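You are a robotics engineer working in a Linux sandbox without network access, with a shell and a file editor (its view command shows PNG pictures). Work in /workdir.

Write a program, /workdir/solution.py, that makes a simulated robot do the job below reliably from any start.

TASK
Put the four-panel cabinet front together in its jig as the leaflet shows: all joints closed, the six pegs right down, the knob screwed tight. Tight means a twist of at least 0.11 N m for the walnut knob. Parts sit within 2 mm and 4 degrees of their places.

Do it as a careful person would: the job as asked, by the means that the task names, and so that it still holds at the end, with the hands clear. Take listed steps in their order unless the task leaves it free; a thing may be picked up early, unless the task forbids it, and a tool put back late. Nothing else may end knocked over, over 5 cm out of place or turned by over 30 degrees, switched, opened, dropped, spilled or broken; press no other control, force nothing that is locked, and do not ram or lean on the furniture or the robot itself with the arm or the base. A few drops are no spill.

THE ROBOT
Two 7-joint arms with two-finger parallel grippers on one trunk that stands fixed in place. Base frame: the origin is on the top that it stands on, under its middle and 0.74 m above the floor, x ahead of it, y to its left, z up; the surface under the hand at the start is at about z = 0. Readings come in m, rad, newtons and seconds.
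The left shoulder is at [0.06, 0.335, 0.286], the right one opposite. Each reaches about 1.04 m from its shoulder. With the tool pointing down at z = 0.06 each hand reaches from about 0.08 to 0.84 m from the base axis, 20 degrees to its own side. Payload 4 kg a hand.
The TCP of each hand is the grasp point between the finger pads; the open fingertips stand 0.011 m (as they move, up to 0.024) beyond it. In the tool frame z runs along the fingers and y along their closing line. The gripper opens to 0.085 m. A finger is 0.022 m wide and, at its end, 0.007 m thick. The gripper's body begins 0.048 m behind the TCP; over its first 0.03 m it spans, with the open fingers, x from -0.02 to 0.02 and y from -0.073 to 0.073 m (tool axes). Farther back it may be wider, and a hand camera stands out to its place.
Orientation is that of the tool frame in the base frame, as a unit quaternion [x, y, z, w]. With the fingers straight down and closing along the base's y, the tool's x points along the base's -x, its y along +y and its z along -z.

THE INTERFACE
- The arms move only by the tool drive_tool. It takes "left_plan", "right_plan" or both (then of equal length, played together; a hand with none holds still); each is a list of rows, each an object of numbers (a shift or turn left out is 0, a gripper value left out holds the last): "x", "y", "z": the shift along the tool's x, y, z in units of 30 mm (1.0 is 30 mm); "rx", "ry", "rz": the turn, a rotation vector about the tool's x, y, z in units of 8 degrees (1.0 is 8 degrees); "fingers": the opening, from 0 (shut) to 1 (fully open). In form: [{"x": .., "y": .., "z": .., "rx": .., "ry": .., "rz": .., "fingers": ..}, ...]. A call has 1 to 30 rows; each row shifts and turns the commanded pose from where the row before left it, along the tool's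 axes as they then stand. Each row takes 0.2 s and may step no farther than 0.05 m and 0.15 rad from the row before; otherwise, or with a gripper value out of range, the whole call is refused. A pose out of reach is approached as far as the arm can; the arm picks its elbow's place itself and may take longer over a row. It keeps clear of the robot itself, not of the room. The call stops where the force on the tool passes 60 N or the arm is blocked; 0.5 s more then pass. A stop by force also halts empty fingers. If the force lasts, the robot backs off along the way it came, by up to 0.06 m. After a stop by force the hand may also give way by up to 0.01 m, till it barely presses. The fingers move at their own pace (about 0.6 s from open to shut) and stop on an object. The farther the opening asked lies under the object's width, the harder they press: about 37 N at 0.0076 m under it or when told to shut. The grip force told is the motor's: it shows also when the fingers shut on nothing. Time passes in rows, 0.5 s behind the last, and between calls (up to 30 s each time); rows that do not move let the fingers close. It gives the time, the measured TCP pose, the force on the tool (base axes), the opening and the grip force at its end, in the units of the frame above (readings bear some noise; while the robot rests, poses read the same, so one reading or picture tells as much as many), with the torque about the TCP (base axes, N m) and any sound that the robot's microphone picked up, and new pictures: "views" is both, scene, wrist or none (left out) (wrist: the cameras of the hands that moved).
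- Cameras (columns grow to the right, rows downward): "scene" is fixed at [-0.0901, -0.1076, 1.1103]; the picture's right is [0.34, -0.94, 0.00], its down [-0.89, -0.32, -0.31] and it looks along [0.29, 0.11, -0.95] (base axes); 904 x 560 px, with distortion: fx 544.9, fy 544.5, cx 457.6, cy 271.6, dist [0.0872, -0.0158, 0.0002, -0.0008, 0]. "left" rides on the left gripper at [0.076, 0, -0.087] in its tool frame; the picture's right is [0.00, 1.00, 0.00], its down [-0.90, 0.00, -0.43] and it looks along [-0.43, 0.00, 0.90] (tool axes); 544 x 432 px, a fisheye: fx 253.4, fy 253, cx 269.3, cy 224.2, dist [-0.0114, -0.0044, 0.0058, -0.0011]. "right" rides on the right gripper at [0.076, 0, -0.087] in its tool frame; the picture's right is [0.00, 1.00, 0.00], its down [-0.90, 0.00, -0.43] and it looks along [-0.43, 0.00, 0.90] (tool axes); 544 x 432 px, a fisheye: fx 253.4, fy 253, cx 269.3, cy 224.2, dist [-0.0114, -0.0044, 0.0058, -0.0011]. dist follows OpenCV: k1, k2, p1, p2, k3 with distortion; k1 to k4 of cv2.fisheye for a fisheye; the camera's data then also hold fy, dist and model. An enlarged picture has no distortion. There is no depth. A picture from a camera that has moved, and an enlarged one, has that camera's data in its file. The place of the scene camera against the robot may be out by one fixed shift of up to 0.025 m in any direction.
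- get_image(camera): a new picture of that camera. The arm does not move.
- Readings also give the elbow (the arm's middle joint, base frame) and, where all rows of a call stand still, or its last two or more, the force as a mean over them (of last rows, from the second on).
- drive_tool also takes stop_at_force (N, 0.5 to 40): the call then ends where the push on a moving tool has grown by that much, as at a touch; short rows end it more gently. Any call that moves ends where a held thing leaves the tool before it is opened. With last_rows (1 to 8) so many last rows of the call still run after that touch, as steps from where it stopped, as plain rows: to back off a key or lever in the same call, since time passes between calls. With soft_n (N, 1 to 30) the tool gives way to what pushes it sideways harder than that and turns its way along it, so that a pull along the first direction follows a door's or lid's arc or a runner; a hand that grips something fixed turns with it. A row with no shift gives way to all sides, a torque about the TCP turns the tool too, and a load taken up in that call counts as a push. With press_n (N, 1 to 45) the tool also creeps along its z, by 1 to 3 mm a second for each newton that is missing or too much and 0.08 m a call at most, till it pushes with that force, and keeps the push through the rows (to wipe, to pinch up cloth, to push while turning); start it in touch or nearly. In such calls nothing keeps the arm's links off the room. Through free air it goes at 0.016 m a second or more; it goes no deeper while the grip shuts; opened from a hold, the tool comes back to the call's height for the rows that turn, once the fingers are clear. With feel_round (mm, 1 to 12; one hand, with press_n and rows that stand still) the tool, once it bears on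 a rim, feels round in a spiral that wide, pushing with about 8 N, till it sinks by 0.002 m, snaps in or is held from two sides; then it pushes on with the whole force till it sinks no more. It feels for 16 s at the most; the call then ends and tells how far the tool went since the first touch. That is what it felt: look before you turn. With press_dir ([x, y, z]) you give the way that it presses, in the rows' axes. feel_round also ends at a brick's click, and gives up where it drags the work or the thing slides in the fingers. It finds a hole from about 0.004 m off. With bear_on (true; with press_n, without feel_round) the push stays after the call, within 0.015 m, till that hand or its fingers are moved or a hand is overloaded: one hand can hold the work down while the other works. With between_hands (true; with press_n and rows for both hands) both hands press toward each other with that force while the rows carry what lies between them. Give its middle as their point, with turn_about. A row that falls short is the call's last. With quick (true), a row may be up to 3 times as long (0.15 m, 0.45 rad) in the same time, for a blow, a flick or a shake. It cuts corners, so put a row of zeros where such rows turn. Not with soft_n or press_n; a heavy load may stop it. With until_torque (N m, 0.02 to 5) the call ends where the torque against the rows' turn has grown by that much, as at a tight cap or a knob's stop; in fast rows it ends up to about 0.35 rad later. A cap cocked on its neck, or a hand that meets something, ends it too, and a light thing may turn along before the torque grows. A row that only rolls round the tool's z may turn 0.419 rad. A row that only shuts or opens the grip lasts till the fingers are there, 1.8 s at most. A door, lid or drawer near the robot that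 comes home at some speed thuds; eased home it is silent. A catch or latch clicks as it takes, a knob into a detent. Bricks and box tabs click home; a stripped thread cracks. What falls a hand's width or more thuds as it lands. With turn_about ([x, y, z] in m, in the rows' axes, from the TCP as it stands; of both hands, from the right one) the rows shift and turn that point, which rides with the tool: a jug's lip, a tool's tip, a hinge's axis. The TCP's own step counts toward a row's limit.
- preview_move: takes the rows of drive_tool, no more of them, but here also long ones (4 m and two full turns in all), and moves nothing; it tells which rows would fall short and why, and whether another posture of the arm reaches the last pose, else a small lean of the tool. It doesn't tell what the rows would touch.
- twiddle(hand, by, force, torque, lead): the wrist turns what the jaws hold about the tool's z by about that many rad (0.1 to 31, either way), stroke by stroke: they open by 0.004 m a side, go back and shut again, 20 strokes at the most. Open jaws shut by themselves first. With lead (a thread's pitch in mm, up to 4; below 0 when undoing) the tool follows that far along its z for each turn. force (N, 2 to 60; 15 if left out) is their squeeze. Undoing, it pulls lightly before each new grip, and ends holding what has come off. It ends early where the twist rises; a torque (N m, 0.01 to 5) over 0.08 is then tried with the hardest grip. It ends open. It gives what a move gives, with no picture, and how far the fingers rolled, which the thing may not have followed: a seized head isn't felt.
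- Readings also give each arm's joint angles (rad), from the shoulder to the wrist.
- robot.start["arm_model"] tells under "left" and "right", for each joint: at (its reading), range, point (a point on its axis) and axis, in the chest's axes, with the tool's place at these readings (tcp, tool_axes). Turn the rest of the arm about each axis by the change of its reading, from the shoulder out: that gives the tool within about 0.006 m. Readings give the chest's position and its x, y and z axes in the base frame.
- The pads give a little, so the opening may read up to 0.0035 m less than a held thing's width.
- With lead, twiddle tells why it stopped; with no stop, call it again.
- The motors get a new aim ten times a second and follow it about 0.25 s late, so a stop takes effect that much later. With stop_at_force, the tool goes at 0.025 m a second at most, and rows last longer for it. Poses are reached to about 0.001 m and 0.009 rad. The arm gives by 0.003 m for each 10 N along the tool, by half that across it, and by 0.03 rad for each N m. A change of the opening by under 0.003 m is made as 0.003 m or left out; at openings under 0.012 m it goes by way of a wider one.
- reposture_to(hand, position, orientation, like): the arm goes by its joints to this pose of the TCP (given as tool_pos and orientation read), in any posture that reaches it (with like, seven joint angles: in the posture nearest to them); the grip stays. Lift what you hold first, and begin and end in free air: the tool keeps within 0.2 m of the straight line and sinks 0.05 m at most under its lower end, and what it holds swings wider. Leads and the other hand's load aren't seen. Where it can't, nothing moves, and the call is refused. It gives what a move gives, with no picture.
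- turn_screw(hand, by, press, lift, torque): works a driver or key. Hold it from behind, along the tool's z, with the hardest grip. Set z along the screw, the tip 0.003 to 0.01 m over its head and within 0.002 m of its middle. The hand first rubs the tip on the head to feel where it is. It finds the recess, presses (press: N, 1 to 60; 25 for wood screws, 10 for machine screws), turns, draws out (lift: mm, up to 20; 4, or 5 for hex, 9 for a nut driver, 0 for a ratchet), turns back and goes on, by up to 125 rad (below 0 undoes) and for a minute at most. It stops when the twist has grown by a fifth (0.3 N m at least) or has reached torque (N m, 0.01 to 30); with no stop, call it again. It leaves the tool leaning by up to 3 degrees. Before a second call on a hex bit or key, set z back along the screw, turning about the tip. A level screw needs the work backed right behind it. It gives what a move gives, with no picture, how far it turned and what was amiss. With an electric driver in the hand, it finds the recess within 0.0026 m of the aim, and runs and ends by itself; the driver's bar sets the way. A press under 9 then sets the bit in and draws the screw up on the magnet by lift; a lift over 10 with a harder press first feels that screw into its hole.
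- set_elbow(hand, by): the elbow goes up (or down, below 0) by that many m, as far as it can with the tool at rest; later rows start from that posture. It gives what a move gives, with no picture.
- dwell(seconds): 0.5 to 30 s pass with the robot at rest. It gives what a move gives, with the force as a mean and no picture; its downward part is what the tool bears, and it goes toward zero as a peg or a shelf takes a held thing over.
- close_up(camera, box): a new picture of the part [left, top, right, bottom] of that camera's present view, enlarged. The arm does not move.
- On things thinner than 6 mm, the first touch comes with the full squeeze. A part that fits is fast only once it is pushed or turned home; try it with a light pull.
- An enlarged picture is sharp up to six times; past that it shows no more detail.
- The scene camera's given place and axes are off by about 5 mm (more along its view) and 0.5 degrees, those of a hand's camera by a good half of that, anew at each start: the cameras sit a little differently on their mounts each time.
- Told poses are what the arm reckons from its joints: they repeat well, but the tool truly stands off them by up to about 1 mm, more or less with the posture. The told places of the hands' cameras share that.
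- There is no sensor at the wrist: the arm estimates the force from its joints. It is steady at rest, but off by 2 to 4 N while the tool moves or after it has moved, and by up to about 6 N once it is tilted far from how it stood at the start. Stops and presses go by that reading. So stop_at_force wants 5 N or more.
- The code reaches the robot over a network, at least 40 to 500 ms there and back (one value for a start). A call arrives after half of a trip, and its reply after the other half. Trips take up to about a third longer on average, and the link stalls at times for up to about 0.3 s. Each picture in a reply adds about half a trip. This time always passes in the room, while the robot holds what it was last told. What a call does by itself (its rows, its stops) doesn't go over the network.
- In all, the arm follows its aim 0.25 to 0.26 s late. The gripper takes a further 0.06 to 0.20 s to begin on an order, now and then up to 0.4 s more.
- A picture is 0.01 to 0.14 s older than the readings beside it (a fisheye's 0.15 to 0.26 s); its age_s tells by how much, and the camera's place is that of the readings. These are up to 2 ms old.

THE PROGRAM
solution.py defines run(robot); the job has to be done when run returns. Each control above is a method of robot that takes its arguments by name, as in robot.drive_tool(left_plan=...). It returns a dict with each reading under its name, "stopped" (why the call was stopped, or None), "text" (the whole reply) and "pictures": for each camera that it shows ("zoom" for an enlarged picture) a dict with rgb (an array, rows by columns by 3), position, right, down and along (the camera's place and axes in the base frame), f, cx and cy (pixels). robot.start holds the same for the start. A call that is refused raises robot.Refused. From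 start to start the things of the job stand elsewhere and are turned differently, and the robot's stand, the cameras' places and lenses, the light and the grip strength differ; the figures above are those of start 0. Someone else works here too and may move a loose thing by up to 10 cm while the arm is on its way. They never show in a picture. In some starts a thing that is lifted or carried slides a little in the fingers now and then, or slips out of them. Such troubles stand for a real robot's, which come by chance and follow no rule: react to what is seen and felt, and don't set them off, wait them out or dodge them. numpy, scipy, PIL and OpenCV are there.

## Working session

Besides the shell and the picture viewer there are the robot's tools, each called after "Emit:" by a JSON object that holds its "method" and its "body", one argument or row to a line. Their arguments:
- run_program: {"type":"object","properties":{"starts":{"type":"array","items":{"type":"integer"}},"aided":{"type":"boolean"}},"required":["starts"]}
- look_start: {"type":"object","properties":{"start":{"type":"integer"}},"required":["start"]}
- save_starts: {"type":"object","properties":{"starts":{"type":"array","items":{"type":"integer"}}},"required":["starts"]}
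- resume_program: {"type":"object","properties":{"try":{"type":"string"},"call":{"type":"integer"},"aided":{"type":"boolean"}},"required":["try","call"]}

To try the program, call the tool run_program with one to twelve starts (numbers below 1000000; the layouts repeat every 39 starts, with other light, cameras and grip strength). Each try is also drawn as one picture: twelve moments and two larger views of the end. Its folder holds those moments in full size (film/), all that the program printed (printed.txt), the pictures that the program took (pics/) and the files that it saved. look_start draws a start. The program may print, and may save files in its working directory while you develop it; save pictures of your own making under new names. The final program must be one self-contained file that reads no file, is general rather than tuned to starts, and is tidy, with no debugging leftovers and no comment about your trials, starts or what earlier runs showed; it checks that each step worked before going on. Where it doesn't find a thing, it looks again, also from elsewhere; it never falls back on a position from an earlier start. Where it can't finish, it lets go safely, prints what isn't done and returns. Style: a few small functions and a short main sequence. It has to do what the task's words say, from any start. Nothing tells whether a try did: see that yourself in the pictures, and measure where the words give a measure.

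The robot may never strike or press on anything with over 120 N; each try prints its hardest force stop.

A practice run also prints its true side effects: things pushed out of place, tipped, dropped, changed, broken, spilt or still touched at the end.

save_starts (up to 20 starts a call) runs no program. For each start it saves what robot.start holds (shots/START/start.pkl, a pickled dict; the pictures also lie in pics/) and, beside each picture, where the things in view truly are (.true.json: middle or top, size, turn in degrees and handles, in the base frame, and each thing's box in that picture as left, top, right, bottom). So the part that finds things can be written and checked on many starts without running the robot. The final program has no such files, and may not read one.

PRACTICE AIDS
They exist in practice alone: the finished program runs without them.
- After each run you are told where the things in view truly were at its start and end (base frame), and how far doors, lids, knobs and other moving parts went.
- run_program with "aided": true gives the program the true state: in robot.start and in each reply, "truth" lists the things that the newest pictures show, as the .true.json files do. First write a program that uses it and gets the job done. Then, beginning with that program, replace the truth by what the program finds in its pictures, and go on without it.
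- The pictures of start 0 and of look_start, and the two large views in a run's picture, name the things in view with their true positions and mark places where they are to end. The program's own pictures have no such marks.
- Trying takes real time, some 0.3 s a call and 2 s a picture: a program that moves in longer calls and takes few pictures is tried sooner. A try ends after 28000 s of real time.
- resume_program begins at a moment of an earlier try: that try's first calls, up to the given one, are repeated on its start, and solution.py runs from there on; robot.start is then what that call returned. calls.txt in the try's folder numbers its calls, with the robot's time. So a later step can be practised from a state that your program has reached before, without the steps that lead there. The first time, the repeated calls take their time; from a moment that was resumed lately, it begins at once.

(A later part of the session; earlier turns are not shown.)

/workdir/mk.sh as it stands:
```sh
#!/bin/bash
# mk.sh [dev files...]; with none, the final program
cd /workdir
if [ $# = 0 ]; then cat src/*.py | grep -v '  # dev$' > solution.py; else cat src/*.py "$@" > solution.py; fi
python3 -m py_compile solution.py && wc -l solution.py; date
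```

```bash
cd /workdir; cat src/f_recover.py src/g_assemble.py src/h_fasten.py src/z_main.py
```

```text
# ---------------------------------------------------------------- what has fallen or was moved

def relocate(bench, part):
    """Seeks a part that is not where it was thought to be: from above that place, then over the whole bench, at last half hidden."""
    place = part.frame[:3, 3]
    near = look_at(bench, place[None], [place + (x, y, 340) for x, y in ((0, 0), (80, 0), (80, 100), (80, -100))], None)
    views = [near] if near else []
    for least, shift in (.55, 0), (.55, 50), (.35, None):
        if views and find_parts(bench, views, [part], least):
            return
        if shift is not None:
            views += [view for arm in bench.arms for view in survey(bench, arm, shift)]
    raise Trouble(f'a {part.kind} is not to be found')


def knob_has_fallen(view, knob):
    """Whether the picture shows the knob's foot beside its head, or its screw hole; its frame gets x from foot to head."""
    points = grid(pose(*knob.frame[:3, 3]), (-30, 30), (-30, 30), 15, .5)
    bright, warm, _ = view.colours(points)
    wood = cv2.GaussianBlur(warm, (0, 0), 2) > view.arm.tint + .1
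    out = norm(points - points[60, 60], axis=-1)
    depth = cv2.distanceTransform((wood | (out < 7)).astype(np.uint8), cv2.DIST_L2, 5) * (out < 9)
    head = points[depth > depth.max() - 4].mean(0)
    out = norm(points - head, axis=-1)
    foot = points[wood & (out > 16.5) & (out < 22)]
    print('KNOBFOOT', len(foot), np.median(bright[out < 1.5]) - np.median(bright[out < 7]))  # dev
    if 80 < len(foot) < 400:
        x, y, _ = head - foot.mean(0)
        knob.frame = pose(*head[:2], knob.frame[2, 3], np.degrees(np.arctan2(y, x))) @ pose(-4)
        return True
    return np.median(bright[out < 1.5]) < np.median(bright[out < 7]) - .3


def lies_on_side(bench, view, part, flat):
    """Whether the picture shows the part in its fallen shape; a muntin has that outline anyway, and then a groove on top."""
    if part.kind == 'fallen knob':
        return knob_has_fallen(view, part)
    if part.kind == 'fallen muntin':
        return measure(bench, view, part) and shows_groove(view, part.frame @ pose(0, -10, 22))
    return part.kind in SHAPES and not flat and measure(bench, view, part)


def lies_face_down(view, part):
    """Whether a panel shows no end of its raised field, or a stile no peg holes. The other parts have no face."""
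    if part.kind == 'panel':
        ends = np.array([view.colours(grid(part.frame, (x - 3.5, x + 3.5), (-8, 8), 17, .5))[0].mean(1) for x in (-30.5, 30.5)])
        print('FACE', np.abs(ends[:, 3:] - ends[:, :-3]).max())  # dev
        return np.abs(ends[:, 3:] - ends[:, :-3]).max() < .12
    if part.kind == 'stile':
        bright = np.reshape([view.colours(grid(part.frame, (x - 11, x + 11), (-11, 11), 20, .5))[0] for x in (-114, 0, 114)], (3, -1))
        print('FACE', np.median(bright, axis=1) - np.percentile(bright, 5, axis=1))  # dev
        return np.median(np.median(bright, axis=1) - np.percentile(bright, 5, axis=1)) < .3
    return False


def lay_aside(bench, part, spots, tilts=TILTS):
    """Takes the part to one of a choice of the spots."""
    shift(bench, part, *plan_fetch(bench, part, list(itertools.islice(spots, 0, 500, 11)), tilts))


def meeting(part, arm, angle):
    """A part's frame in the air before the trunk, rolled by half the angle so that the arm has it from its own side."""
    return rigid(MEETING, (-arm.side * np.radians(angle / 2), 0, 0)) @ pose(z=-np.max(SHAPES[part.kind], (0, 2))[2] / 2)


def withdraw(hold):
    arm = hold.arm
    arm.drive([arm.aim] * 3 + straight(arm.aim, arm.aim @ pose(z=-90), step=25), hold.opening)


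def take_over(bench, part, arm):
    """Grips, by its free end, a part that the other hand holds out; returns the hold."""
    for _, grip, opening in sorted(grips(part, alongs=(28, -28)), key=lambda choice: choice[0]):
        tool = part.frame @ grip
        with contextlib.suppress(NoWay):
            move(bench, arm, tool @ pose(z=-80), [tool], opening)
            arm.set_fingers(opening)
            if arm.feel(tool):
                arm.set_fingers(0)
            if abs(arm.opening - width_of(part)) < 4:
                return Hold(arm, grip, opening)
            withdraw(Hold(arm, grip, opening))
            break
    raise Trouble(f'the {arm.name} hand could not take the {part.kind} over')


def hand_over(bench, part, angle):
    """Turns a part about its length by passing it from hand to hand, and lays it down; one that is ill to get at is only laid aside."""
    choices = ((hold, meeting(part, hold.arm, angle) @ pose(yaw=yaw))
               for _, hold in holds(bench, grips(part, alongs=(28, -28)), [part.frame]) if can_do(bench, part, hold, [part.frame]) for yaw in (0, 180))
    giver, goal = next(((hold, goal) for hold, goal in choices if can_do(bench, part, hold, [goal])), (None, None))
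    if giver is None:
        return lay_aside(bench, part, free_spots(bench, part))
    turned, arm = Part(part.kind.split()[-1], doubts=2), bench.other(giver.arm)
    turned.frame = meeting(turned, arm, angle)
    bring(bench, part, giver, goal)
    with carrying(bench, part, giver):
        go(giver.arm, goal @ giver.grip)
        taker = take_over(bench, turned, arm)
    withdraw(giver)
    part.kind = turned.kind
    part.frame = next((spot for spot in free_spots(bench, part) if can_do(bench, part, taker, [spot])), part.frame)
    with carrying(bench, part, taker):
        hover(bench, part, taker, [part.frame])
        return set_down(part, taker, part.frame)


def set_right(bench, view, part, flat):
    """Works on a part that has fallen over, that leans or that was missed twice. False if there is no need."""
    kind, part.kind = part.kind, 'fallen ' + part.kind
    try:
        fallen = lies_on_side(bench, view, part, flat)
        if fallen and kind == 'knob':
            lay_aside(bench, part, (spot @ pose(0, 0, 15, 0, -78) @ pose(z=-15) for spot in free_spots(bench, part)), (39, -39))
        elif fallen:
            hand_over(bench, part, 90)
    finally:
        part.kind = kind
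    if fallen:
        return True
    part.doubts += not flat
    propped = kind == 'stile' and gaps_round(bench, part, part.frame).min() > 5  # by its stud, if it is not flat
    if (flat or propped) and lies_face_down(view, part):
        hand_over(bench, part, 180)
    elif part.doubts > 1:
        find_parts(bench, [look(bench, view.arm)], [part])
        lay_aside(bench, part, free_spots(bench, part))
    else:
        return False
    return True


def recover(bench, part):
    """Finds a lost part again and, unless it is well on its way home, sees to it that it lies flat and free."""
    if 'peg' in part.kind:
        return find_pegs(bench)
    part.doubts += 1
    for _ in range(5):
        relocate(bench, part)
        view = look_down_on(bench, part)
        flat = view and measure(bench, view, part)
        on_its_way = on_stud(bench, part) or part.seat and progress(bench, part) > part.seat.entry + 15
        if not view or on_its_way or not set_right(bench, view, part, flat):
            return None
        print('SET RIGHT', part.kind)  # dev
        part.doubts = 1
    raise Lost(part, 'does not lie right')


# ---------------------------------------------------------------- the frame and its panels

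@dataclass
class Seat:
    """A part's lane in the jig, and the x at which it is set down, to which the fingers slide and then push it, and of its home."""
    name: str
    y: float
    yaw: float
    entry: float
    release: float
    push: float
    home: float

    def frame(self, jig, x, aside=0., turn=0.):
        return jig @ pose(x, self.y + aside, BOARD, self.yaw + turn)


# Parts that have a stop are pushed towards a point beyond it. Muntins and outer panels float in their grooves.
SEATS = [Seat('plain stile', 0, 90, 70, 92, 126, 110),
         *(Seat(name, y, yaw, 12, 51, 57, 41) for name, y, yaw in (('middle rail', 0, 0), ('end rail', 114, 180), ('end rail', -114, 0))),
         *(Seat(name, y, 90, *stages) for name, *stages in (('panel', -65, 48, 89, 73), ('muntin', -50, 14, 41.5, 41), ('panel', -65, -16, 8.5, 9))
           for y in (57, -57)),
         Seat('knob stile', 0, -90, -60, -50, -12, -28)]

# Parts that fill their gaps go in askew, as (x, aside, turn): one corner first, then along that side of the gap
# until the other corner is in as well. A panel first eases the middle rail aside with its inner corner.
ASKEW = {'plain stile': ((78, -3, 0), (85.5, -3, -2.5), (85.5, 3, -2.5), (91, 2.5, 0)),
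         'muntin': ((-30, 0, 0), (-28, -2, -4), (-22.5, -2, -4), (-22.5, 3, -4), (-17.5, 2, -1)),
         'panel': ((-66, 2, 6), (-60, 2, 6), (-60, -5, 6), (-66, -2, 3), (-66, -2, -6), (-60, -2, -6), (-60, 5, -6), (-55, 1, 0))}


def entries(bench, seat):
    """The frames in which a part may be set down before its lane; an end rail keeps off the side block there."""
    aside = -5 * np.sign(seat.y) * (seat.name == 'end rail')
    turns = (0, 180) if seat.name in ('middle rail', 'panel', 'muntin') else (0,)
    return [seat.frame(bench.jig.frame, seat.entry, aside, turn) for turn in turns]


def way_in(seat, jig):
    """The frames that a held part goes through into the mouth of its lane."""
    stations, out = ((seat.entry + 3, 0, 0), *ASKEW.get(seat.name, ())), np.sign(seat.y) or 1
    return [seat.frame(jig, x, aside * out, turn * out) for x, aside, turn in stations]


def progress(bench, part):
    """The jig's x of a part that was set down before its lane; minus infinity if it was not, or is out of the lane."""
    seat = part.seat
    for turn in range(len(entries(bench, seat)) if seat else 0):
        frame = part.frame @ pose(yaw=180 * turn)
        x, y, _ = carry(inv(bench.jig.frame), frame[:3, 3])
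        if abs(y - seat.y) < 12 and seat.entry - 15 < x < seat.home + 5 and abs(wrapped(yaw_of(inv(bench.jig.frame) @ frame) - seat.yaw)) < 10:
            part.frame = frame
            return x
    return -np.inf


def advance(hold, seat, goal, force):
    """Moves the hand along the lane towards the x of goal; what sticks early is worked from side to side."""
    arm = hold.arm

    def reached():
        return (inv(arm.jig) @ arm.measured @ inv(hold.grip))[0, 3]

    def feel(*stations):
        return arm.feel(*(seat.frame(arm.jig, *station) @ hold.grip for station in stations), force=force, step=3)

    if not feel((goal, 0)) and reached() < min(goal, seat.home) - 5:
        print('WIGGLE at', reached())  # dev
        feel(*((reached() + ahead, aside) for ahead, aside in ((2, 0), (3, -3.5), (4, 3.5), (5, 0))), (goal, 0))
    return reached()


def slide_in(bench, part, seat):
    """Grips the part that lies before its lane and slides it in as far as the fingers have room; returns the arm."""
    floats = part.kind not in HOLES
    frames = [part.frame, *way_in(seat, bench.jig.frame), seat.frame(bench.jig.frame, min(seat.release, seat.home))]
    hold = plan_work(bench, part, grips(part, alongs=(0,) * floats), frames)
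    arm = hold.arm
    hover(bench, part, hold, frames)
    check_place(bench, arm, part)
    take(part, hold)
    if arm.feel(*(frame @ hold.grip for frame in way_in(seat, arm.jig)), force=15, step=3):
        if floats:
            # Only when it lies loose on the board is its tongue level with the grooves.
            arm.set_fingers(arm.opening + 4)
        advance(hold, seat, seat.release, 16)
    reached = arm.measured @ inv(hold.grip)
    part.frame = pose(*reached[:2, 3], BOARD, yaw_of(reached))
    let_go(arm, hold.opening)
    print('SLID', seat.name, (inv(arm.jig) @ reached)[:3, 3])  # dev
    if progress(bench, part) < min(seat.release, seat.home) - 5:
        raise Trouble(f'the {seat.name} caught on its way in')
    return arm


def push_home(bench, part, seat):
    """Pushes the part along its lane with shut fingers; returns the arm."""
    back = np.max(SHAPES[part.kind], (0, 2))[int(part.kind != 'rail')] + (11.5 if part.kind in ('panel', 'rail') else 12.3)
    pushes = [(abs(tilt) / 12, inv(pose(yaw=seat.yaw)) @ pose(-back) @ grip_pose(0, 0, 3.5, yaw, tilt), 0)
              for yaw in (90, -90) for tilt in TILTS[:5]]
    start = progress(bench, part) - 8
    frames = [seat.frame(bench.jig.frame, x) for x in (start, seat.home)]
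    hold = plan_work(bench, part, pushes, frames)
    arm = hold.arm
    hover(bench, part, hold, frames)
    part.frame = seat.frame(arm.jig, start)
    come_down(part, hold)
    reached = advance(hold, seat, seat.push, 20)
    print('PUSH', seat.name, 'reached', round(reached - seat.home, 2))  # dev
    part.frame = seat.frame(arm.jig, min(reached, seat.home))
    back_off = seat.frame(arm.jig, reached - 4) @ hold.grip
    arm.drive(straight(arm.aim, back_off, pose(z=26) @ back_off, pose(35) @ approach(back_off)[0]), 0, 0, 0, 85)
    return arm


def short_of_home(bench, arm, part, seat):
    """How far a picture shows the rear edge of a part in its lane to be short of home."""
    view = look(bench, arm, part.corners())
    rear, _ = np.min(carry(inv(arm.jig), part.corners()), axis=0)[:2]
    edges = np.c_[outline(part.kind), np.ones(len(outline(part.kind)))]
    edges = edges[(carry(inv(arm.jig) @ part.frame, edges[:, :3])[:, 0] < rear + 1) & (edges[:, 3:5] @ part.frame[0, :2] < -.9)]
    edges = edges[view.sees(carry(part.frame, edges[:, :3]))]
    frames = np.array([pose(x) @ part.frame for x in np.arange(-6, 6, .1)])
    scores = contrasts(view, frames, edges, .6).mean(1)
    print('REAR', seat.name, round(scores.max(), 1), round(carry(inv(arm.jig), frames[np.argmax(scores), :3, 3])[0] - seat.home, 2), len(edges))  # dev
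    if not scores.max() > 2:
        raise Lost(part, 'is not in its lane')
    part.frame = frames[np.argmax(scores)]
    return seat.home - carry(inv(arm.jig), part.frame[:3, 3])[0]


def close_up_joints(bench, part, seat):
    if short_of_home(bench, push_home(bench, part, seat), part, seat) > 3.5:
        raise Trouble(f'the {seat.name} did not go home')


def install(bench, seat):
    """Fetches a part for the seat, unless one is already on its way there, and works it home."""
    identify(bench)
    part = handiest(bench, bench.loose(seat.name), entries(bench, seat))
    if progress(bench, part) == -np.inf:
        shift(bench, part, *plan_fetch(bench, part, entries(bench, seat)))
        part.seat = seat
    arm = slide_in(bench, part, seat) if progress(bench, part) < min(seat.release, seat.home) - 5 else None
    if not (arm and part.kind == 'rail' and short_of_home(bench, arm, part, seat) < 1.5):
        close_up_joints(bench, part, seat)
    part.fitted = True


# ---------------------------------------------------------------- the pegs and the knob

def upright(part, place):
    """Frames that stand a round part at a place, turned any way; for a fallen peg, on either end."""
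    ends = [pose(0, 0, 21, 0, tilt) @ pose(z=-4) for tilt in (90, -90)] if part.kind == 'fallen peg' else [pose()]
    return [pose(*place, yaw) @ end for yaw in range(0, 360, 30) for end in ends]


def on_stud(bench, part):
    return part.kind == 'knob' and norm((part.frame[:3, 3] - carry(bench.named('knob stile').frame, STUD))[:2]) < 6


def bring_over(bench, part, place, foot, find, tilts):
    """Fetches a round part and holds it over the hole or stud that find sees near the place; returns its hold and goal."""
    hold, goal = plan_fetch(bench, part, upright(part, (*place[:2], foot)), tilts)
    bring(bench, part, hold, goal)
    view = look(bench, hold.arm, around(place, 14))
    print('FOUND', find(view, place) - place)  # dev
    return hold, pose(*(find(view, place) - place)[:2]) @ goal


def lower_onto(hold, goal, force):
    """Lowers the held part towards the goal until it touches; returns how far above the goal it has stayed."""
    down = goal @ hold.grip
    go(hold.arm, pose(z=26) @ down)
    hold.arm.feel(pose(z=-1) @ down, force=force, step=1.5)
    print('LOWERED', hold.arm.measured[2, 3] - down[2, 3])  # dev
    return hold.arm.measured[2, 3] - down[2, 3]


def press_down(bench, part, force):
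    """Presses on a round part's top with shut fingers; returns how far that stands above where it should."""
    hold = plan_work(bench, part, touches(part, SHAPES[part.kind][0][2][1] + 18), [part.frame])
    arm, down = hold.arm, pose(z=-18) @ part.frame @ hold.grip
    hover(bench, part, hold, [part.frame])
    look(bench, arm, around(part.corners(), 25))  # dev
    come_down(part, hold)
    arm.feel(pose(z=-14) @ down, force=force, step=2)
    height = arm.measured[2, 3] - down[2, 3]
    print('TOP', part.kind, height)  # dev
    let_go(arm, 0)
    if height < -4:
        raise Lost(part, 'does not stand in its place')
    return height


def set_peg(bench, peg, hole):
    """Sets the peg into the hole, trying all round where it lands on the rim. False, and it is put back, if it sinks nowhere."""
    tilts = (45, -45) if peg.kind == 'fallen peg' else TILTS[:5]
    hold, goal = bring_over(bench, peg, hole, PEG_FOOT, find_hole, tilts)
    with carrying(bench, peg, hold):
        for offset in (0, 0), (3, 0), (-3, 0), (0, 3), (0, -3):
            if lower_onto(hold, pose(*offset) @ goal, 12) < 8:
                break
        else:
            set_aside(bench, peg, hold)
            return False
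    peg.kind, peg.name, peg.frame = 'peg', 'set peg', pose(*(goal @ pose(z=4))[:2, 3], PEG_FOOT)
    let_go(hold.arm, hold.opening)
    return True


def drive_peg(bench, hole):
    pegs = bench.loose('peg', 'fallen peg')
    peg = min(pegs, key=lambda peg: (not peg.name, not peg.doubts, norm(peg.frame[:3, 3] - hole)))
    if not (peg.name or set_peg(bench, peg, hole)) or press_down(bench, peg, 15) > 3:
        close_up_joints(bench, bench.named('knob stile'), SEATS[-1])
        raise Trouble('a peg did not go right down')
    peg.fitted = True


def screw_knob(bench):
    """Sets the knob on its stud, screws it on until the twist has risen well past tight, and feels that it is down."""
    knob, stud = bench.named('knob'), carry(bench.named('knob stile').frame, STUD)
    if on_stud(bench, knob):
        knob.frame = pose(*stud)
        hold = plan_work(bench, knob, grips(knob, TILTS[:1]), [knob.frame])
        hover(bench, knob, hold, [knob.frame])
        take(knob, hold)
    else:
        hold, goal = bring_over(bench, knob, stud, stud[2], lambda view, place: find_stud(view, place)[0], TILTS[:1])
        with carrying(bench, knob, hold):
            lower_onto(hold, goal, 6)
        knob.frame = goal
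    arm = hold.arm
    for _ in range(3):
        arm.order('twiddle', hand=arm.name, by=22, force=20, torque=.18, lead=1)
        arm.aim, stop = arm.measured, arm.reply['stopped'] or ''
        print('KNOB height', (arm.measured - knob.frame @ hold.grip)[2, 3], stop)  # dev
        look(bench, arm, around(stud, 25))  # dev
        if stop:
            break
    let_go(arm, hold.opening)
    if press_down(bench, knob, 12) > 3 or 'rose to the torque' not in stop:
        raise Trouble('the knob is not tight')
    knob.fitted = True


# ---------------------------------------------------------------- the job

def look_round(bench):
    """Finds all the parts, and how the hands' cameras sit."""
    views = []
    for arm in bench.arms[::-1]:
        views += survey(bench, arm)
        calibrate(bench, arm)
    for view in views:
        view.camera = view.tool @ view.arm.mount
    counts = {'stile': 2, 'rail': 3, 'muntin': 2, 'panel': 4, 'rack': 1, 'knob': 1}
    bench.parts = [Part(kind) for kind, count in counts.items() for _ in range(count)]
    if not find_parts(bench, views, bench.parts):
        views += [view for arm in bench.arms for view in survey(bench, arm, 50)]
        if not find_parts(bench, views, bench.parts):
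            raise Trouble('not all the parts are to be found')
    bench.parts += [Part('peg', bench.named('rack').frame) for _ in range(6)]
    find_pegs(bench)


def clear_hands(bench):
    """Lets go of whatever a hand still holds, lowering it first until it rests, and takes the hands up."""
    for arm in bench.arms:
        if 3 < arm.opening < 60 and arm.reply[arm.name + '_grasp_force'] > 5:
            arm.feel(pose(z=30 - arm.aim[2, 3]) @ arm.aim)
        if arm.opening < 80 or arm.aim[2, 3] < 85:
            let_go(arm, arm.opening + 10)


def persist(bench, step, *details):
    """Does a step; where it goes wrong, lets go, seeks what is lost and starts over."""
    lost = None
    for arm in bench.arms:
        arm.mishaps.clear()
    for tries_left in reversed(range(12)):
        try:
            if lost:
                recover(bench, lost)
            return step(bench, *details)
        except Trouble as trouble:
            clear_hands(bench)
            if not tries_left:
                raise
            print(f'{trouble}; trying again')
            lost = trouble.part if isinstance(trouble, Lost) else None


def assemble(bench):
    for seat in SEATS:
        persist(bench, install, seat)
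    for name in ('plain stile', 'knob stile'):
        for hole in carry(bench.named(name).frame, HOLES['stile']):
            persist(bench, drive_peg, hole)
    persist(bench, screw_knob)
    persist(bench, close_up_joints, bench.named('knob stile'), SEATS[-1])


def run(robot):
    bench = Bench(robot, [Arm(robot, name) for name in ('left', 'right')])
    try:
        views = [View(bench, arm, robot.start['pictures'][arm.name]) for arm in bench.arms]
        bench.jig = find_jig(bench, views)
        bench.leaflet = find_leaflet(bench, views)
        persist(bench, look_round)
        assemble(bench)
        print('The cabinet front is together.')
    except Trouble as trouble:
        left = [part.name or part.kind for part in bench.parts if not part.fitted and part.kind != 'rack']
        print(f'Not done, because {trouble}. Not fitted: {", ".join(left) or "nothing"}.')
```

```bash
cd /workdir; cat dev_log.py dev_x.py; cat tmp/tr.sh tmp/lg.sh; ls runs
```

```text
# ================= DEV ONLY =================
import pickle, time, traceback, inspect, copy
np.set_printoptions(precision=2, suppress=True, linewidth=220)
DEV = dict(calls=0, truth=None, views=0, clock=0)
class Proxy:
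    def __init__(s, r): s.r = r; s.start = r.start; s.Refused = r.Refused; DEV['truth'] = r.start.get('truth')
    def __getattr__(s, n):
        f = getattr(s.r, n)
        def g(**k):
            DEV['calls'] += 1
            r = f(**k)
            if r.get('pictures'): DEV['truth'] = r.get('truth')
            DEV['clock'] = r.get('clock', DEV['clock'])
            if n in ('twiddle',) or 'feel_round' in k: print('   TEXT', DEV['clock'], ' | '.join(l for l in r['text'].split('\n') if not l.startswith(('left_', 'right_', 'chest', 'clock')))[:500])
            elif n == 'drive_tool' and ('short' in r.get('text', '') or 'reach' in r.get('text', '')): print('   SHORT', ' | '.join(l for l in r['text'].split('\n') if not l.startswith(('left_', 'right_', 'chest', 'clock')))[:400])
            elif 'sound' in r or 'heard' in r.get('text', ''): print('   SOUND', r.get('sound'), r['text'][:200].replace('\n', ' | '))
            return r
        return g
_view_init, _drive, _reposture, _measure, _persist, _run = View.__init__, Arm.drive, Arm.reposture, measure, persist, run
def _vi(self, bench, arm, picture):
    _view_init(self, bench, arm, picture)
    self.tag = '/'.join(f.function for f in inspect.stack()[1:8] if f.function[0] not in '<_')
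    self.n = DEV['views']; DEV['views'] += 1; self.truth = DEV['truth']
    rec = dict(arm=arm.name, tint=arm.tint, armjig=arm.jig, picture=picture, tool=self.tool, camera=self.camera, opening=self.opening, blockers=self.blockers, tag=self.tag, truth=self.truth, leaflet=bench.leaflet,
               clock=DEV['clock'], jig=None if bench.jig is None else bench.jig.frame.copy(), parts=[(p.kind[:], p.name, None if p.frame is None else p.frame.copy(), p.fitted) for p in bench.parts])
    with open('views.pkl', 'ab') as f: pickle.dump(rec, f)
    print(f'  VIEW {self.n} call {DEV["calls"]} {self.tag}')
View.__init__ = _vi
def _dr(self, poses, *opening, **k):
    lim = self.limits; self.limits = lim + [-1, 1]
    pred = self.follow(self.joints, poses); self.limits = lim
    ok = _drive(self, poses, *opening, **k)
    sh, tu = between(poses[-1], self.measured)
    who = [f.function for f in inspect.stack()[1:5] if f.function != "_dr2"]
    print(f"  {DEV['calls']:4d} {self.reply['clock']:6.1f} {self.name[0]} {who[0][:9]:9s} {who[1][:9]:9s} n{len(poses):2d} to {poses[-1][:3, 3].round(1)} err {poses[-1][:3, :3] @ sh} {(poses[-1][:3, :3] @ tu * 1000).round()} dq {np.abs(pred[-1] - self.joints).max() if pred else -1:.2f} w {self.opening:.1f} F {self.force.round(1)} {(self.reply['stopped'] or '')[:60]}")
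    return ok
Arm.drive = _dr
_sf = Arm.set_fingers
def _sfl(self, opening):
    _sf(self, opening)
    sh, tu = between(self.aim, self.measured)
    print(f"  {DEV['calls']:4d} {self.reply['clock']:6.1f} {self.name[0]} fingers {opening:.1f} err {self.aim[:3, :3] @ sh} w {self.opening:.1f} F {self.force.round(1)} {(self.reply['stopped'] or '')[:60]}")
Arm.set_fingers = _sfl
def _rp(self, joints, *a):
    q0 = self.joints
    ok = _reposture(self, joints, *a)
    print(f"  {DEV['calls']:4d} {self.reply['clock']:6.1f} {self.name[0]} REPOSTURE {q0} -> {joints} got {self.joints} {self.reply['stopped'] or ''}")
    return ok
Arm.reposture = _rp
def true_of(view, part):
    things = view.truth['things'] if isinstance(view.truth, dict) else view.truth or []
    c = [t for t in things if part.kind.split()[-1] in t['name'].split()[-1] or part.kind == 'muntin' and 'muntin' in t['name']]
    return min(c, key=lambda t: norm(np.multiply(t['centre'][:2], 1000) - part.frame[:2, 3])) if c else None
def measure(bench, view, part, *a, **k):
    b = part.frame
    r = _measure(bench, view, part, *a, **k)
    t = true_of(view, part)
    e = '' if t is None else f"| {t['name']} off {part.frame[:2, 3] - np.multiply(t['centre'][:2], 1000)} {wrapped(yaw_of(part.frame) - t['yaw'] - 90 * (part.kind == 'rail')):.1f} z {t['foot_top_z']} tilt {t['tilt']}"
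    j = inv(bench.jig.frame) @ part.frame
    print(f'  MEASURE v{view.n} {part.kind} {part.name} {r} moved {part.frame[:2, 3] - b[:2, 3]} {wrapped(yaw_of(part.frame) - yaw_of(b)):.1f} jig {j[:2, 3]} {yaw_of(j):.1f} {e}')
    return r
_soh = short_of_home
def short_of_home(bench, arm, part, seat):
    r = _soh(bench, arm, part, seat)
    import types
    t = true_of(types.SimpleNamespace(truth=DEV['truth']), part)
    if t: print('   TRUE', t['name'], t['centre'], t['yaw'], 'x-home', round(t['centre'][0] * 1000 - 311.7 - seat.home, 1))
    return r
def dump(bench, name):
    st = dict(arms=[{k: v for k, v in a.__dict__.items() if k not in ('robot', 'reply')} for a in bench.arms], jig=bench.jig.frame, leaflet=bench.leaflet,
              parts=[dict(p.__dict__, seat=None, kind=p.kind[:]) for p in bench.parts], calls=DEV['calls'], lens={a.name: {k: (v if k != 'rgb' else v.shape) for k, v in bench.robot.start['pictures'][a.name].items()} for a in bench.arms})
    pickle.dump(st, open(f'state_{DEV["calls"]}.pkl', 'wb'))
def persist(bench, step, *place):
    print(f'STEP {step.__name__} call {DEV["calls"]} clock {DEV["clock"]}', *[f'{p.name} {p.y}' for p in place if isinstance(p, Seat)])
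    dump(bench, step.__name__)
    return _persist(bench, step, *place)
def run(robot):
    try:
        _run(Proxy(robot))
    except Exception:
        print(traceback.format_exc())
    print('END clock', DEV['clock'], 'calls', DEV['calls'], 'cpu', time.process_time())
    print(' ' * 2500)

# ---- drops on purpose in the course of the job
RNG = np.random.default_rng(int(time.time() * 7) % 100000)
ODDS = {'peg': .25, 'knob': .8, 'stile': .04, 'rail': .07, 'muntin': .15, 'panel': .07}
_bring, _drive2 = bring, Arm.drive
def bring(bench, part, hold, goal):
    DEV['drop'] = RNG.random() < ODDS.get(part.kind, 0)
    if DEV['drop']: ODDS[part.kind] /= 4
    DEV['kind'] = part.kind
    try: _bring(bench, part, hold, goal)
    finally: DEV['drop'] = False
def _dr2(self, poses, *opening, **k):
    if DEV.get('drop') and self.load and inspect.stack()[1].function == 'move' and len(poses) > 2:
        DEV['drop'] = False
        n = RNG.integers(min(len(poses) - 2, 14))
        _drive2(self, poses[:n + 2], *[0] * n, self.opening + 10)
        self.set_fingers(85)
        print('DROPPED ON PURPOSE', DEV['kind'], self.measured[:3, 3])
        self.reply['stopped'] = 'left the tool'
        return False
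    return _drive2(self, poses, *opening, **k)
Arm.drive = _dr2
class Flat(str):
    def split(s): return ['fallen ' + s]
_assemble = assemble
def assemble(bench):
    tests = [('stile', 90), ('stile', 180), ('panel', 180), ('rail', 90), ('muntin', 90)]
    for i in RNG.choice(5, 2, replace=False):
        kind, angle = tests[i]
        once = [1]
        def provoke(bench):
            if once:
                once.pop(); part = bench.loose(kind)[RNG.integers(2)]
                part.kind = Flat(kind) if angle == 90 else kind
                try: hand_over(bench, part, angle)
                finally: part.kind = kind
                print('DROPPED BY HANDS', kind, angle)
                raise Lost(part, 'was turned on purpose')
        persist(bench, provoke)
    _assemble(bench)
#!/bin/bash
# tr.sh run : troubles per start
for d in $(ls -d /workdir/runs/$1_start* | sort -V); do echo "== $(basename $d)"; awk '/^STEP/{s=$0} /trying again|^DROPPED|^Not done|^The cab|Error/{if(s!=p)print " [" substr(s,6) "]"; p=s; print "    " substr($0,1,130)}' $d/printed.txt | uniq -c | sed 's/^ *1 //;s/^ *\([0-9]*\) /x\1/'; done
#!/bin/bash
# lg.sh run_start fromcall tocall [width]
awk -v a=$2 -v b=$3 '/^ +[0-9]+ +[0-9.]+ [lr] /{c=$1} c>=a&&c<=b&&NF' /workdir/runs/$1/printed.txt | sed -E 's/ +/ /g; s/\[ /[/g; s/ \]/]/g; s/ dq [-0-9.]+//; s/stopped in row ([0-9]+) \([a-z]+ hand\): the/STOP\1/; s/(VIEW [0-9]+) call [0-9]+ look\/([a-z_]+).*/\1 \2/' | cut -c1-${4:-170}
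003_start0
004_start0
005_start0
006_start0
007_start14
007_start16
007_start2
007_start33
008_start16
009_start0
009_start16
009_start2
009_start5
010_start0
011_start0
011_start2
012_start1
012_start13
012_start22
012_start3
012_start30
012_start4
012_start7
012_start9
013_start0
013_start10
013_start13
013_start14
013_start16
013_start18
013_start22
013_start24
013_start30
013_start36
013_start5
013_start7
014_start1
014_start13
014_start2
014_start23
014_start24
014_start3
014_start49
014_start57
014_start6
014_start69
014_start71
014_start75
015_start40
015_start43
015_start47
015_start50
015_start53
015_start56
015_start59
015_start62
015_start65
015_start68
016_start104
016_start112
016_start2
016_start43
016_start49
016_start69
016_start71
016_start82
016_start85
016_start88
016_start93
016_start97
017_start104
017_start112
017_start123
017_start134
017_start146
017_start155
017_start2
017_start49
017_start69
017_start71
017_start93
017_start97
018_start112
018_start2
018_start69
```

```bash
cd /workdir; cp -r src tmp/src_019; ./mk.sh dev_log.py dev_x.py; timeout 500 python3 tmp/t9.py 3 2>&1 | tail -5
```

```text
1784 solution.py
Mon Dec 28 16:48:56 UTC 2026
3 [313. 100.] clock 899 calls 337 rep 2 20 detours [] cpu 8.5
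```

Emit:
{"method": "run_program", "body": {
  "starts": [49,69,71,93,97,104,123,134,146,155],
  "aided": true
}}

```text
start 49: the program ran to its end; ended at 1427 s after 597 calls; force stops 0; side effects: none; picture: runs/019_start49/film.png
truly, at the start (base frame, m): plain stile middle [0.372, 0.206, 0.01], turned -2.0 degrees; knob stile middle [0.374, 0.273, 0.014], turned -3.0 degrees; end rail middle [0.088, 0.186, 0.01], turned -176.0 degrees; double-grooved rail middle [0.214, 0.448, 0.01], turned -11.0 degrees; end rail middle [0.646, 0.379, 0.01], turned 118.0 degrees; muntin bar middle [0.183, -0.23, 0.01], turned -100.0 degrees; raised panel middle [0.389, -0.234, 0.01], turned -72.0 degrees; raised panel middle [0.278, -0.238, 0.01], turned -99.0 degrees; muntin bar middle [0.422, -0.352, 0.01], turned -89.0 degrees; raised panel middle [0.346, -0.355, 0.01], turned -91.0 degrees; raised panel middle [0.24, -0.366, 0.01], turned -102.0 degrees; draw peg middle [0.496, -0.165, 0.029], turned -97.0 degrees; draw peg middle [0.492, -0.2, 0.029], turned -97.0 degrees; draw peg middle [0.488, -0.234, 0.029], turned -97.0 degrees; draw peg middle [0.483, -0.269, 0.029], turned -97.0 degrees; draw peg middle [0.479, -0.304, 0.029], turned -97.0 degrees
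truly, at the end (base frame, m): plain stile middle [0.422, 0.002, 0.022], turned -90.0 degrees; knob stile middle [0.285, 0.002, 0.026], turned 90.0 degrees; end rail middle [0.354, 0.116, 0.022], turned -90.0 degrees; double-grooved rail middle [0.353, 0.002, 0.022], turned -90.0 degrees; end rail middle [0.353, -0.112, 0.022], turned 90.0 degrees; muntin bar middle [0.353, -0.055, 0.022], turned -90.0 degrees; raised panel middle [0.321, 0.058, 0.022], turned 90.0 degrees; raised panel middle [0.321, -0.055, 0.022], turned -90.0 degrees; muntin bar middle [0.354, 0.059, 0.022], turned 90.0 degrees; raised panel middle [0.385, -0.055, 0.022], turned 90.0 degrees; raised panel middle [0.385, 0.059, 0.022], turned 90.0 degrees; draw peg middle [0.417, -0.112, 0.035], turned 101.0 degrees; draw peg middle [0.417, 0.002, 0.035], turned -91.0 degrees; draw peg middle [0.417, 0.116, 0.035], turned -61.0 degrees; draw peg middle [0.291, 0.116, 0.035], turned -33.0 degrees; draw peg middle [0.29, 0.002, 0.035], turned -33.0 degrees

start 69: the program ran to its end; ended at 1196 s after 615 calls; force stops 0; side effects: none; picture: runs/019_start69/film.png
truly, at the start (base frame, m): plain stile middle [0.415, 0.198, 0.01], turned 1.0 degrees; knob stile middle [0.35, 0.273, 0.014], turned 2.0 degrees; end rail middle [0.27, 0.348, 0.01], turned 76.0 degrees; double-grooved rail middle [0.652, 0.344, 0.01], turned -158.0 degrees; end rail middle [0.269, 0.503, 0.01], turned 151.0 degrees; muntin bar middle [0.214, -0.479, 0.01], turned 160.0 degrees; raised panel middle [0.345, -0.238, 0.01], turned -101.0 degrees; raised panel middle [0.256, -0.237, 0.01], turned -95.0 degrees; muntin bar middle [0.138, -0.101, 0.01], turned -24.0 degrees; raised panel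 middle [0.335, -0.372, 0.01], turned -91.0 degrees; raised panel middle [0.162, -0.37, 0.01], turned -97.0 degrees; draw peg middle [0.461, -0.242, 0.029], turned -101.0 degrees; draw peg middle [0.455, -0.276, 0.029], turned -101.0 degrees; draw peg middle [0.448, -0.31, 0.029], turned -101.0 degrees; draw peg middle [0.441, -0.345, 0.029], turned -101.0 degrees; draw peg middle [0.434, -0.379, 0.029], turned -101.0 degrees
truly, at the end (base frame, m): plain stile middle [0.422, 0.001, 0.022], turned -90.0 degrees; knob stile middle [0.285, 0.002, 0.026], turned 90.0 degrees; end rail middle [0.353, -0.112, 0.022], turned 90.0 degrees; double-grooved rail middle [0.353, 0.002, 0.022], turned 90.0 degrees; end rail middle [0.353, 0.116, 0.022], turned -90.0 degrees; muntin bar middle [0.354, 0.059, 0.022], turned -89.0 degrees; raised panel middle [0.386, 0.059, 0.022], turned -90.0 degrees; raised panel middle [0.321, 0.059, 0.022], turned -90.0 degrees; muntin bar middle [0.354, -0.055, 0.022], turned -91.0 degrees; raised panel middle [0.386, -0.055, 0.022], turned 90.0 degrees; raised panel middle [0.321, -0.056, 0.022], turned -90.0 degrees; draw peg middle [0.416, -0.113, 0.035], turned -89.0 degrees; draw peg middle [0.417, 0.001, 0.035], turned -92.0 degrees; draw peg middle [0.417, 0.115, 0.035], turned -59.0 degrees; draw peg middle [0.47, -0.261, 0.028], turned -21.0 degrees; draw peg middle [0.433, -0.379, 0.029], turned -102.0 degrees

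start 71: the program ran to its end; ended at 1643 s after 822 calls; force stops 0; side effects: none; picture: runs/019_start71/film.png
truly, at the start (base frame, m): plain stile middle [0.373, 0.162, 0.01], turned 0.0 degrees; knob stile middle [0.244, 0.391, 0.014], turned -53.0 degrees; end rail middle [0.171, 0.179, 0.01], turned 6.0 degrees; double-grooved rail middle [0.578, 0.268, 0.01], turned -8.0 degrees; end rail middle [0.429, 0.392, 0.01], turned 124.0 degrees; muntin bar middle [0.593, -0.406, 0.01], turned 89.0 degrees; raised panel middle [0.323, -0.288, 0.01], turned -90.0 degrees; raised panel middle [0.179, -0.175, 0.01], turned -88.0 degrees; muntin bar middle [0.16, -0.452, 0.01], turned 11.0 degrees; raised panel middle [0.376, -0.402, 0.01], turned -81.0 degrees; raised panel middle [0.179, -0.317, 0.01], turned -68.0 degrees; draw peg middle [0.46, -0.264, 0.029], turned -90.0 degrees; draw peg middle [0.46, -0.299, 0.029], turned -90.0 degrees; draw peg middle [0.46, -0.334, 0.029], turned -90.0 degrees; draw peg middle [0.46, -0.369, 0.029], turned -90.0 degrees; draw peg middle [0.46, -0.404, 0.029], turned -90.0 degrees
truly, at the end (base frame, m): plain stile middle [0.422, -0.048, 0.022], turned -90.0 degrees; knob stile middle [0.284, -0.048, 0.026], turned 90.0 degrees; end rail middle [0.352, -0.162, 0.022], turned 90.0 degrees; double-grooved rail middle [0.353, -0.048, 0.022], turned -90.0 degrees; end rail middle [0.354, 0.066, 0.022], turned -90.0 degrees; muntin bar middle [0.353, -0.105, 0.022], turned -90.0 degrees; raised panel middle [0.385, -0.105, 0.022], turned -90.0 degrees; raised panel middle [0.322, 0.009, 0.022], turned -90.0 degrees; muntin bar middle [0.354, 0.009, 0.022], turned 90.0 degrees; raised panel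 middle [0.385, 0.009, 0.022], turned 90.0 degrees; raised panel middle [0.321, -0.105, 0.022], turned -90.0 degrees; draw peg middle [0.416, -0.162, 0.035], turned -57.0 degrees; draw peg middle [0.417, -0.048, 0.035], turned -60.0 degrees; draw peg middle [0.417, 0.066, 0.035], turned -31.0 degrees; draw peg middle [0.29, 0.066, 0.035], turned -33.0 degrees; draw peg middle [0.29, -0.049, 0.035], turned -62.0 degrees

start 93: the program ran to its end; ended at 601 s after 313 calls; force stops 0; side effects: none; picture: runs/019_start93/film.png
truly, at the start (base frame, m): plain stile middle [0.365, 0.188, 0.01], turned 13.0 degrees; knob stile middle [0.29, 0.465, 0.014], turned 21.0 degrees; end rail middle [0.301, 0.284, 0.01], turned -96.0 degrees; double-grooved rail middle [0.485, 0.296, 0.01], turned -96.0 degrees; end rail middle [0.514, 0.389, 0.01], turned -85.0 degrees; muntin bar middle [0.55, -0.339, 0.01], turned -76.0 degrees; raised panel middle [0.346, -0.282, 0.01], turned -78.0 degrees; raised panel middle [0.146, -0.238, 0.01], turned -106.0 degrees; muntin bar middle [0.432, -0.563, 0.01], turned 52.0 degrees; raised panel middle [0.364, -0.4, 0.01], turned -88.0 degrees; raised panel middle [0.215, -0.436, 0.01], turned -64.0 degrees; draw peg middle [0.43, -0.253, 0.029], turned -78.0 degrees; draw peg middle [0.437, -0.287, 0.029], turned -78.0 degrees; draw peg middle [0.444, -0.321, 0.029], turned -78.0 degrees; draw peg middle [0.451, -0.356, 0.029], turned -78.0 degrees; draw peg middle [0.458, -0.39, 0.029], turned -78.0 degrees
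truly, at the end (base frame, m):

start 97: the program ran to its end; ended at 989 s after 470 calls; force stops 0; side effects: none; picture: runs/019_start97/film.png
truly, at the start (base frame, m): plain stile middle [0.316, 0.352, 0.01], turned -12.0 degrees; knob stile middle [0.167, 0.111, 0.014], turned -99.0 degrees; end rail middle [0.392, 0.544, 0.01], turned -95.0 degrees; double-grooved rail middle [0.562, 0.409, 0.01], turned -93.0 degrees; end rail middle [0.309, 0.467, 0.01], turned -85.0 degrees; muntin bar middle [0.112, -0.15, 0.01], turned 82.0 degrees; raised panel middle [0.396, -0.137, 0.01], turned -92.0 degrees; raised panel middle [0.235, -0.137, 0.01], turned -106.0 degrees; muntin bar middle [0.394, -0.258, 0.01], turned -96.0 degrees; raised panel middle [0.328, -0.261, 0.01], turned -99.0 degrees; raised panel middle [0.214, -0.275, 0.01], turned -90.0 degrees; draw peg middle [0.464, -0.131, 0.029], turned -88.0 degrees; draw peg middle [0.466, -0.166, 0.029], turned -88.0 degrees; draw peg middle [0.467, -0.201, 0.029], turned -88.0 degrees; draw peg middle [0.468, -0.236, 0.029], turned -88.0 degrees; draw peg middle [0.469, -0.271, 0.029], turned -88.0 degrees
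truly, at the end (base frame, m): plain stile middle [0.422, 0.101, 0.022], turned -90.0 degrees; knob stile middle [0.285, 0.101, 0.026], turned 90.0 degrees; end rail middle [0.353, -0.012, 0.022], turned 90.0 degrees; double-grooved rail middle [0.354, 0.102, 0.022], turned 90.0 degrees; end rail middle [0.354, 0.216, 0.022], turned -90.0 degrees; muntin bar middle [0.353, 0.159, 0.022], turned 89.0 degrees; raised panel middle [0.386, 0.044, 0.022], turned -90.0 degrees; raised panel middle [0.386, 0.159, 0.022], turned -90.0 degrees; muntin bar middle [0.354, 0.045, 0.022], turned -90.0 degrees; raised panel middle [0.321, 0.159, 0.022], turned -90.0 degrees; raised panel middle [0.321, 0.044, 0.022], turned -90.0 degrees; draw peg middle [0.417, -0.013, 0.035], turned -90.0 degrees; draw peg middle [0.503, 0.142, 0.004], turned -16.0 degrees; draw peg middle [0.467, -0.201, 0.029], turned -88.0 degrees; draw peg middle [0.468, -0.236, 0.029], turned -88.0 degrees; draw peg middle [0.469, -0.271, 0.029], turned -88.0 degrees

start 104: the program ran to its end; ended at 1191 s after 525 calls; force stops 0; side effects: none; picture: runs/019_start104/film.png
truly, at the start (base frame, m): plain stile middle [0.119, 0.175, 0.01], turned 11.0 degrees; knob stile middle [0.319, 0.286, 0.014], turned -2.0 degrees; end rail middle [0.175, 0.417, 0.01], turned -83.0 degrees; double-grooved rail middle [0.53, 0.424, 0.01], turned -56.0 degrees; end rail middle [0.259, 0.353, 0.01], turned 97.0 degrees; muntin bar middle [0.599, -0.355, 0.01], turned 54.0 degrees; raised panel middle [0.371, -0.234, 0.01], turned -90.0 degrees; raised panel middle [0.121, -0.106, 0.01], turned -124.0 degrees; muntin bar middle [0.266, -0.421, 0.01], turned -53.0 degrees; raised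 panel middle [0.368, -0.36, 0.01], turned -89.0 degrees; raised panel middle [0.191, -0.263, 0.01], turned -122.0 degrees; draw peg middle [0.456, -0.199, 0.029], turned -86.0 degrees; draw peg middle [0.458, -0.234, 0.029], turned -86.0 degrees; draw peg middle [0.46, -0.269, 0.029], turned -86.0 degrees; draw peg middle [0.462, -0.304, 0.029], turned -86.0 degrees; draw peg middle [0.465, -0.339, 0.029], turned -86.0 degrees
truly, at the end (base frame, m): plain stile middle [0.422, 0.002, 0.022], turned -90.0 degrees; knob stile middle [0.285, 0.002, 0.026], turned 90.0 degrees; end rail middle [0.353, -0.112, 0.022], turned 90.0 degrees; double-grooved rail middle [0.353, 0.002, 0.022], turned -90.0 degrees; end rail middle [0.353, 0.116, 0.022], turned -90.0 degrees; muntin bar middle [0.353, -0.055, 0.022], turned -89.0 degrees; raised panel middle [0.386, 0.059, 0.022], turned -90.0 degrees; raised panel middle [0.321, 0.059, 0.022], turned -90.0 degrees; muntin bar middle [0.354, 0.059, 0.022], turned -90.0 degrees; raised panel middle [0.386, -0.054, 0.022], turned 90.0 degrees; raised panel middle [0.321, -0.055, 0.022], turned -90.0 degrees; draw peg middle [0.417, -0.112, 0.035], turned -60.0 degrees; draw peg middle [0.417, 0.003, 0.035], turned -60.0 degrees; draw peg middle [0.417, 0.117, 0.035], turned -32.0 degrees; draw peg middle [0.397, 0.03, 0.036], turned 15.0 degrees; draw peg middle [0.464, -0.339, 0.029], turned -86.0 degrees

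start 123: the program ran to its end; ended at 1242 s after 579 calls; force stops 0; side effects: none; picture: runs/019_start123/film.png
truly, at the start (base frame, m): plain stile middle [0.361, 0.236, 0.01], turned 9.0 degrees; knob stile middle [0.295, 0.329, 0.014], turned 2.0 degrees; end rail middle [0.251, 0.504, 0.01], turned 102.0 degrees; double-grooved rail middle [0.552, 0.403, 0.01], turned 162.0 degrees; end rail middle [0.222, 0.421, 0.01], turned -74.0 degrees; muntin bar middle [0.404, -0.258, 0.01], turned -86.0 degrees; raised panel middle [0.343, -0.246, 0.01], turned -92.0 degrees; raised panel middle [0.166, -0.248, 0.01], turned -119.0 degrees; muntin bar middle [0.597, -0.394, 0.01], turned -111.0 degrees; raised panel middle [0.337, -0.356, 0.01], turned -90.0 degrees; raised panel middle [0.205, -0.393, 0.01], turned -94.0 degrees; draw peg middle [0.455, -0.213, 0.029], turned -90.0 degrees; draw peg middle [0.455, -0.248, 0.029], turned -90.0 degrees; draw peg middle [0.455, -0.283, 0.029], turned -90.0 degrees; draw peg middle [0.455, -0.318, 0.029], turned -90.0 degrees; draw peg middle [0.455, -0.353, 0.029], turned -90.0 degrees
truly, at the end (base frame, m): plain stile middle [0.422, 0.002, 0.022], turned -90.0 degrees; knob stile middle [0.295, 0.329, 0.014], turned 2.0 degrees; end rail middle [0.353, -0.11, 0.022], turned 89.0 degrees; double-grooved rail middle [0.353, 0.002, 0.022], turned 90.0 degrees; end rail middle [0.353, 0.116, 0.022], turned -90.0 degrees; muntin bar middle [0.404, -0.258, 0.01], turned -86.0 degrees; raised panel middle [0.386, 0.06, 0.022], turned -90.0 degrees; raised panel middle [0.164, -0.25, 0.01], turned -115.0 degrees; muntin bar middle [0.597, -0.394, 0.01], turned -111.0 degrees; raised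 panel middle [0.159, -0.156, 0.026], turned 108.0 degrees; raised panel middle [0.205, -0.393, 0.01], turned -94.0 degrees; draw peg middle [0.455, -0.213, 0.029], turned -90.0 degrees; draw peg middle [0.455, -0.248, 0.029], turned -90.0 degrees; draw peg middle [0.455, -0.283, 0.029], turned -90.0 degrees; draw peg middle [0.455, -0.318, 0.029], turned -90.0 degrees; draw peg middle [0.455, -0.353, 0.029], turned -90.0 degrees

start 134: the program ran to its end; ended at 917 s after 501 calls; force stops 0; side effects: none; picture: runs/019_start134/film.png
truly, at the start (base frame, m): plain stile middle [0.434, 0.296, 0.01], turned 2.0 degrees; knob stile middle [0.387, 0.404, 0.014], turned 8.0 degrees; end rail middle [0.339, 0.611, 0.01], turned 140.0 degrees; double-grooved rail middle [0.64, 0.423, 0.01], turned -45.0 degrees; end rail middle [0.298, 0.489, 0.01], turned 75.0 degrees; muntin bar middle [0.083, -0.193, 0.01], turned 124.0 degrees; raised panel middle [0.402, -0.15, 0.01], turned -93.0 degrees; raised panel middle [0.15, -0.041, 0.01], turned -69.0 degrees; muntin bar middle [0.42, -0.272, 0.01], turned -86.0 degrees; raised panel middle [0.326, -0.273, 0.01], turned -87.0 degrees; raised panel middle [0.188, -0.177, 0.01], turned -88.0 degrees; draw peg middle [0.471, -0.091, 0.029], turned -88.0 degrees; draw peg middle [0.473, -0.126, 0.029], turned -88.0 degrees; draw peg middle [0.474, -0.161, 0.029], turned -88.0 degrees; draw peg middle [0.475, -0.196, 0.029], turned -88.0 degrees; draw peg middle [0.476, -0.231, 0.029], turned -88.0 degrees
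truly, at the end (base frame, m):

start 146: the program ran to its end; ended at 1731 s after 698 calls; force stops 0; side effects: none; picture: runs/019_start146/film.png
truly, at the start (base frame, m): plain stile middle [0.317, 0.296, 0.01], turned 2.0 degrees; knob stile middle [0.354, 0.371, 0.014], turned 4.0 degrees; end rail middle [0.37, 0.587, 0.01], turned -90.0 degrees; double-grooved rail middle [0.519, 0.496, 0.01], turned -167.0 degrees; end rail middle [0.261, 0.49, 0.01], turned 90.0 degrees; muntin bar middle [0.462, -0.382, 0.01], turned -38.0 degrees; raised panel middle [0.395, -0.144, 0.01], turned -106.0 degrees; raised panel middle [0.177, -0.124, 0.01], turned -83.0 degrees; muntin bar middle [0.156, -0.239, 0.01], turned 58.0 degrees; raised panel middle [0.288, -0.148, 0.01], turned -108.0 degrees; raised panel middle [0.261, -0.283, 0.01], turned -92.0 degrees; draw peg middle [0.506, -0.103, 0.029], turned -74.0 degrees; draw peg middle [0.515, -0.136, 0.029], turned -74.0 degrees; draw peg middle [0.525, -0.17, 0.029], turned -74.0 degrees; draw peg middle [0.535, -0.204, 0.029], turned -74.0 degrees; draw peg middle [0.544, -0.237, 0.029], turned -74.0 degrees
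truly, at the end (base frame, m): plain stile middle [0.422, 0.102, 0.022], turned -90.0 degrees; knob stile middle [0.285, 0.102, 0.026], turned 90.0 degrees; end rail middle [0.354, 0.216, 0.022], turned -90.0 degrees; double-grooved rail middle [0.354, 0.102, 0.022], turned 90.0 degrees; end rail middle [0.353, -0.012, 0.022], turned 90.0 degrees; muntin bar middle [0.353, 0.159, 0.022], turned 90.0 degrees; raised panel middle [0.321, 0.159, 0.022], turned -90.0 degrees; raised panel middle [0.385, 0.159, 0.022], turned -90.0 degrees; muntin bar middle [0.353, 0.045, 0.022], turned -90.0 degrees; raised panel middle [0.384, 0.045, 0.022], turned -90.0 degrees; raised panel middle [0.321, 0.045, 0.022], turned 90.0 degrees; draw peg middle [0.417, -0.012, 0.035], turned -56.0 degrees; draw peg middle [0.417, 0.102, 0.035], turned 38.0 degrees; draw peg middle [0.417, 0.216, 0.035], turned -55.0 degrees; draw peg middle [0.291, 0.216, 0.035], turned -35.0 degrees; draw peg middle [0.291, 0.102, 0.035], turned -55.0 degrees

start 155: the program ran to its end; ended at 735 s after 353 calls; force stops 0; side effects: none; picture: runs/019_start155/film.png
truly, at the start (base frame, m): plain stile middle [0.284, 0.209, 0.01], turned -5.0 degrees; knob stile middle [0.373, 0.277, 0.014], turned 0.0 degrees; end rail middle [0.479, 0.426, 0.01], turned -103.0 degrees; double-grooved rail middle [0.432, 0.357, 0.01], turned 90.0 degrees; end rail middle [0.264, 0.39, 0.01], turned -21.0 degrees; muntin bar middle [0.096, -0.149, 0.01], turned 113.0 degrees; raised panel middle [0.332, -0.233, 0.01], turned -90.0 degrees; raised panel middle [0.229, -0.251, 0.01], turned -90.0 degrees; muntin bar middle [0.483, -0.411, 0.01], turned -108.0 degrees; raised panel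 middle [0.33, -0.368, 0.01], turned -90.0 degrees; raised panel middle [0.208, -0.388, 0.01], turned -113.0 degrees; draw peg middle [0.42, -0.198, 0.029], turned -94.0 degrees; draw peg middle [0.418, -0.233, 0.029], turned -94.0 degrees; draw peg middle [0.415, -0.268, 0.029], turned -94.0 degrees; draw peg middle [0.413, -0.303, 0.029], turned -94.0 degrees; draw peg middle [0.411, -0.338, 0.029], turned -94.0 degrees
truly, at the end (base frame, m):
```

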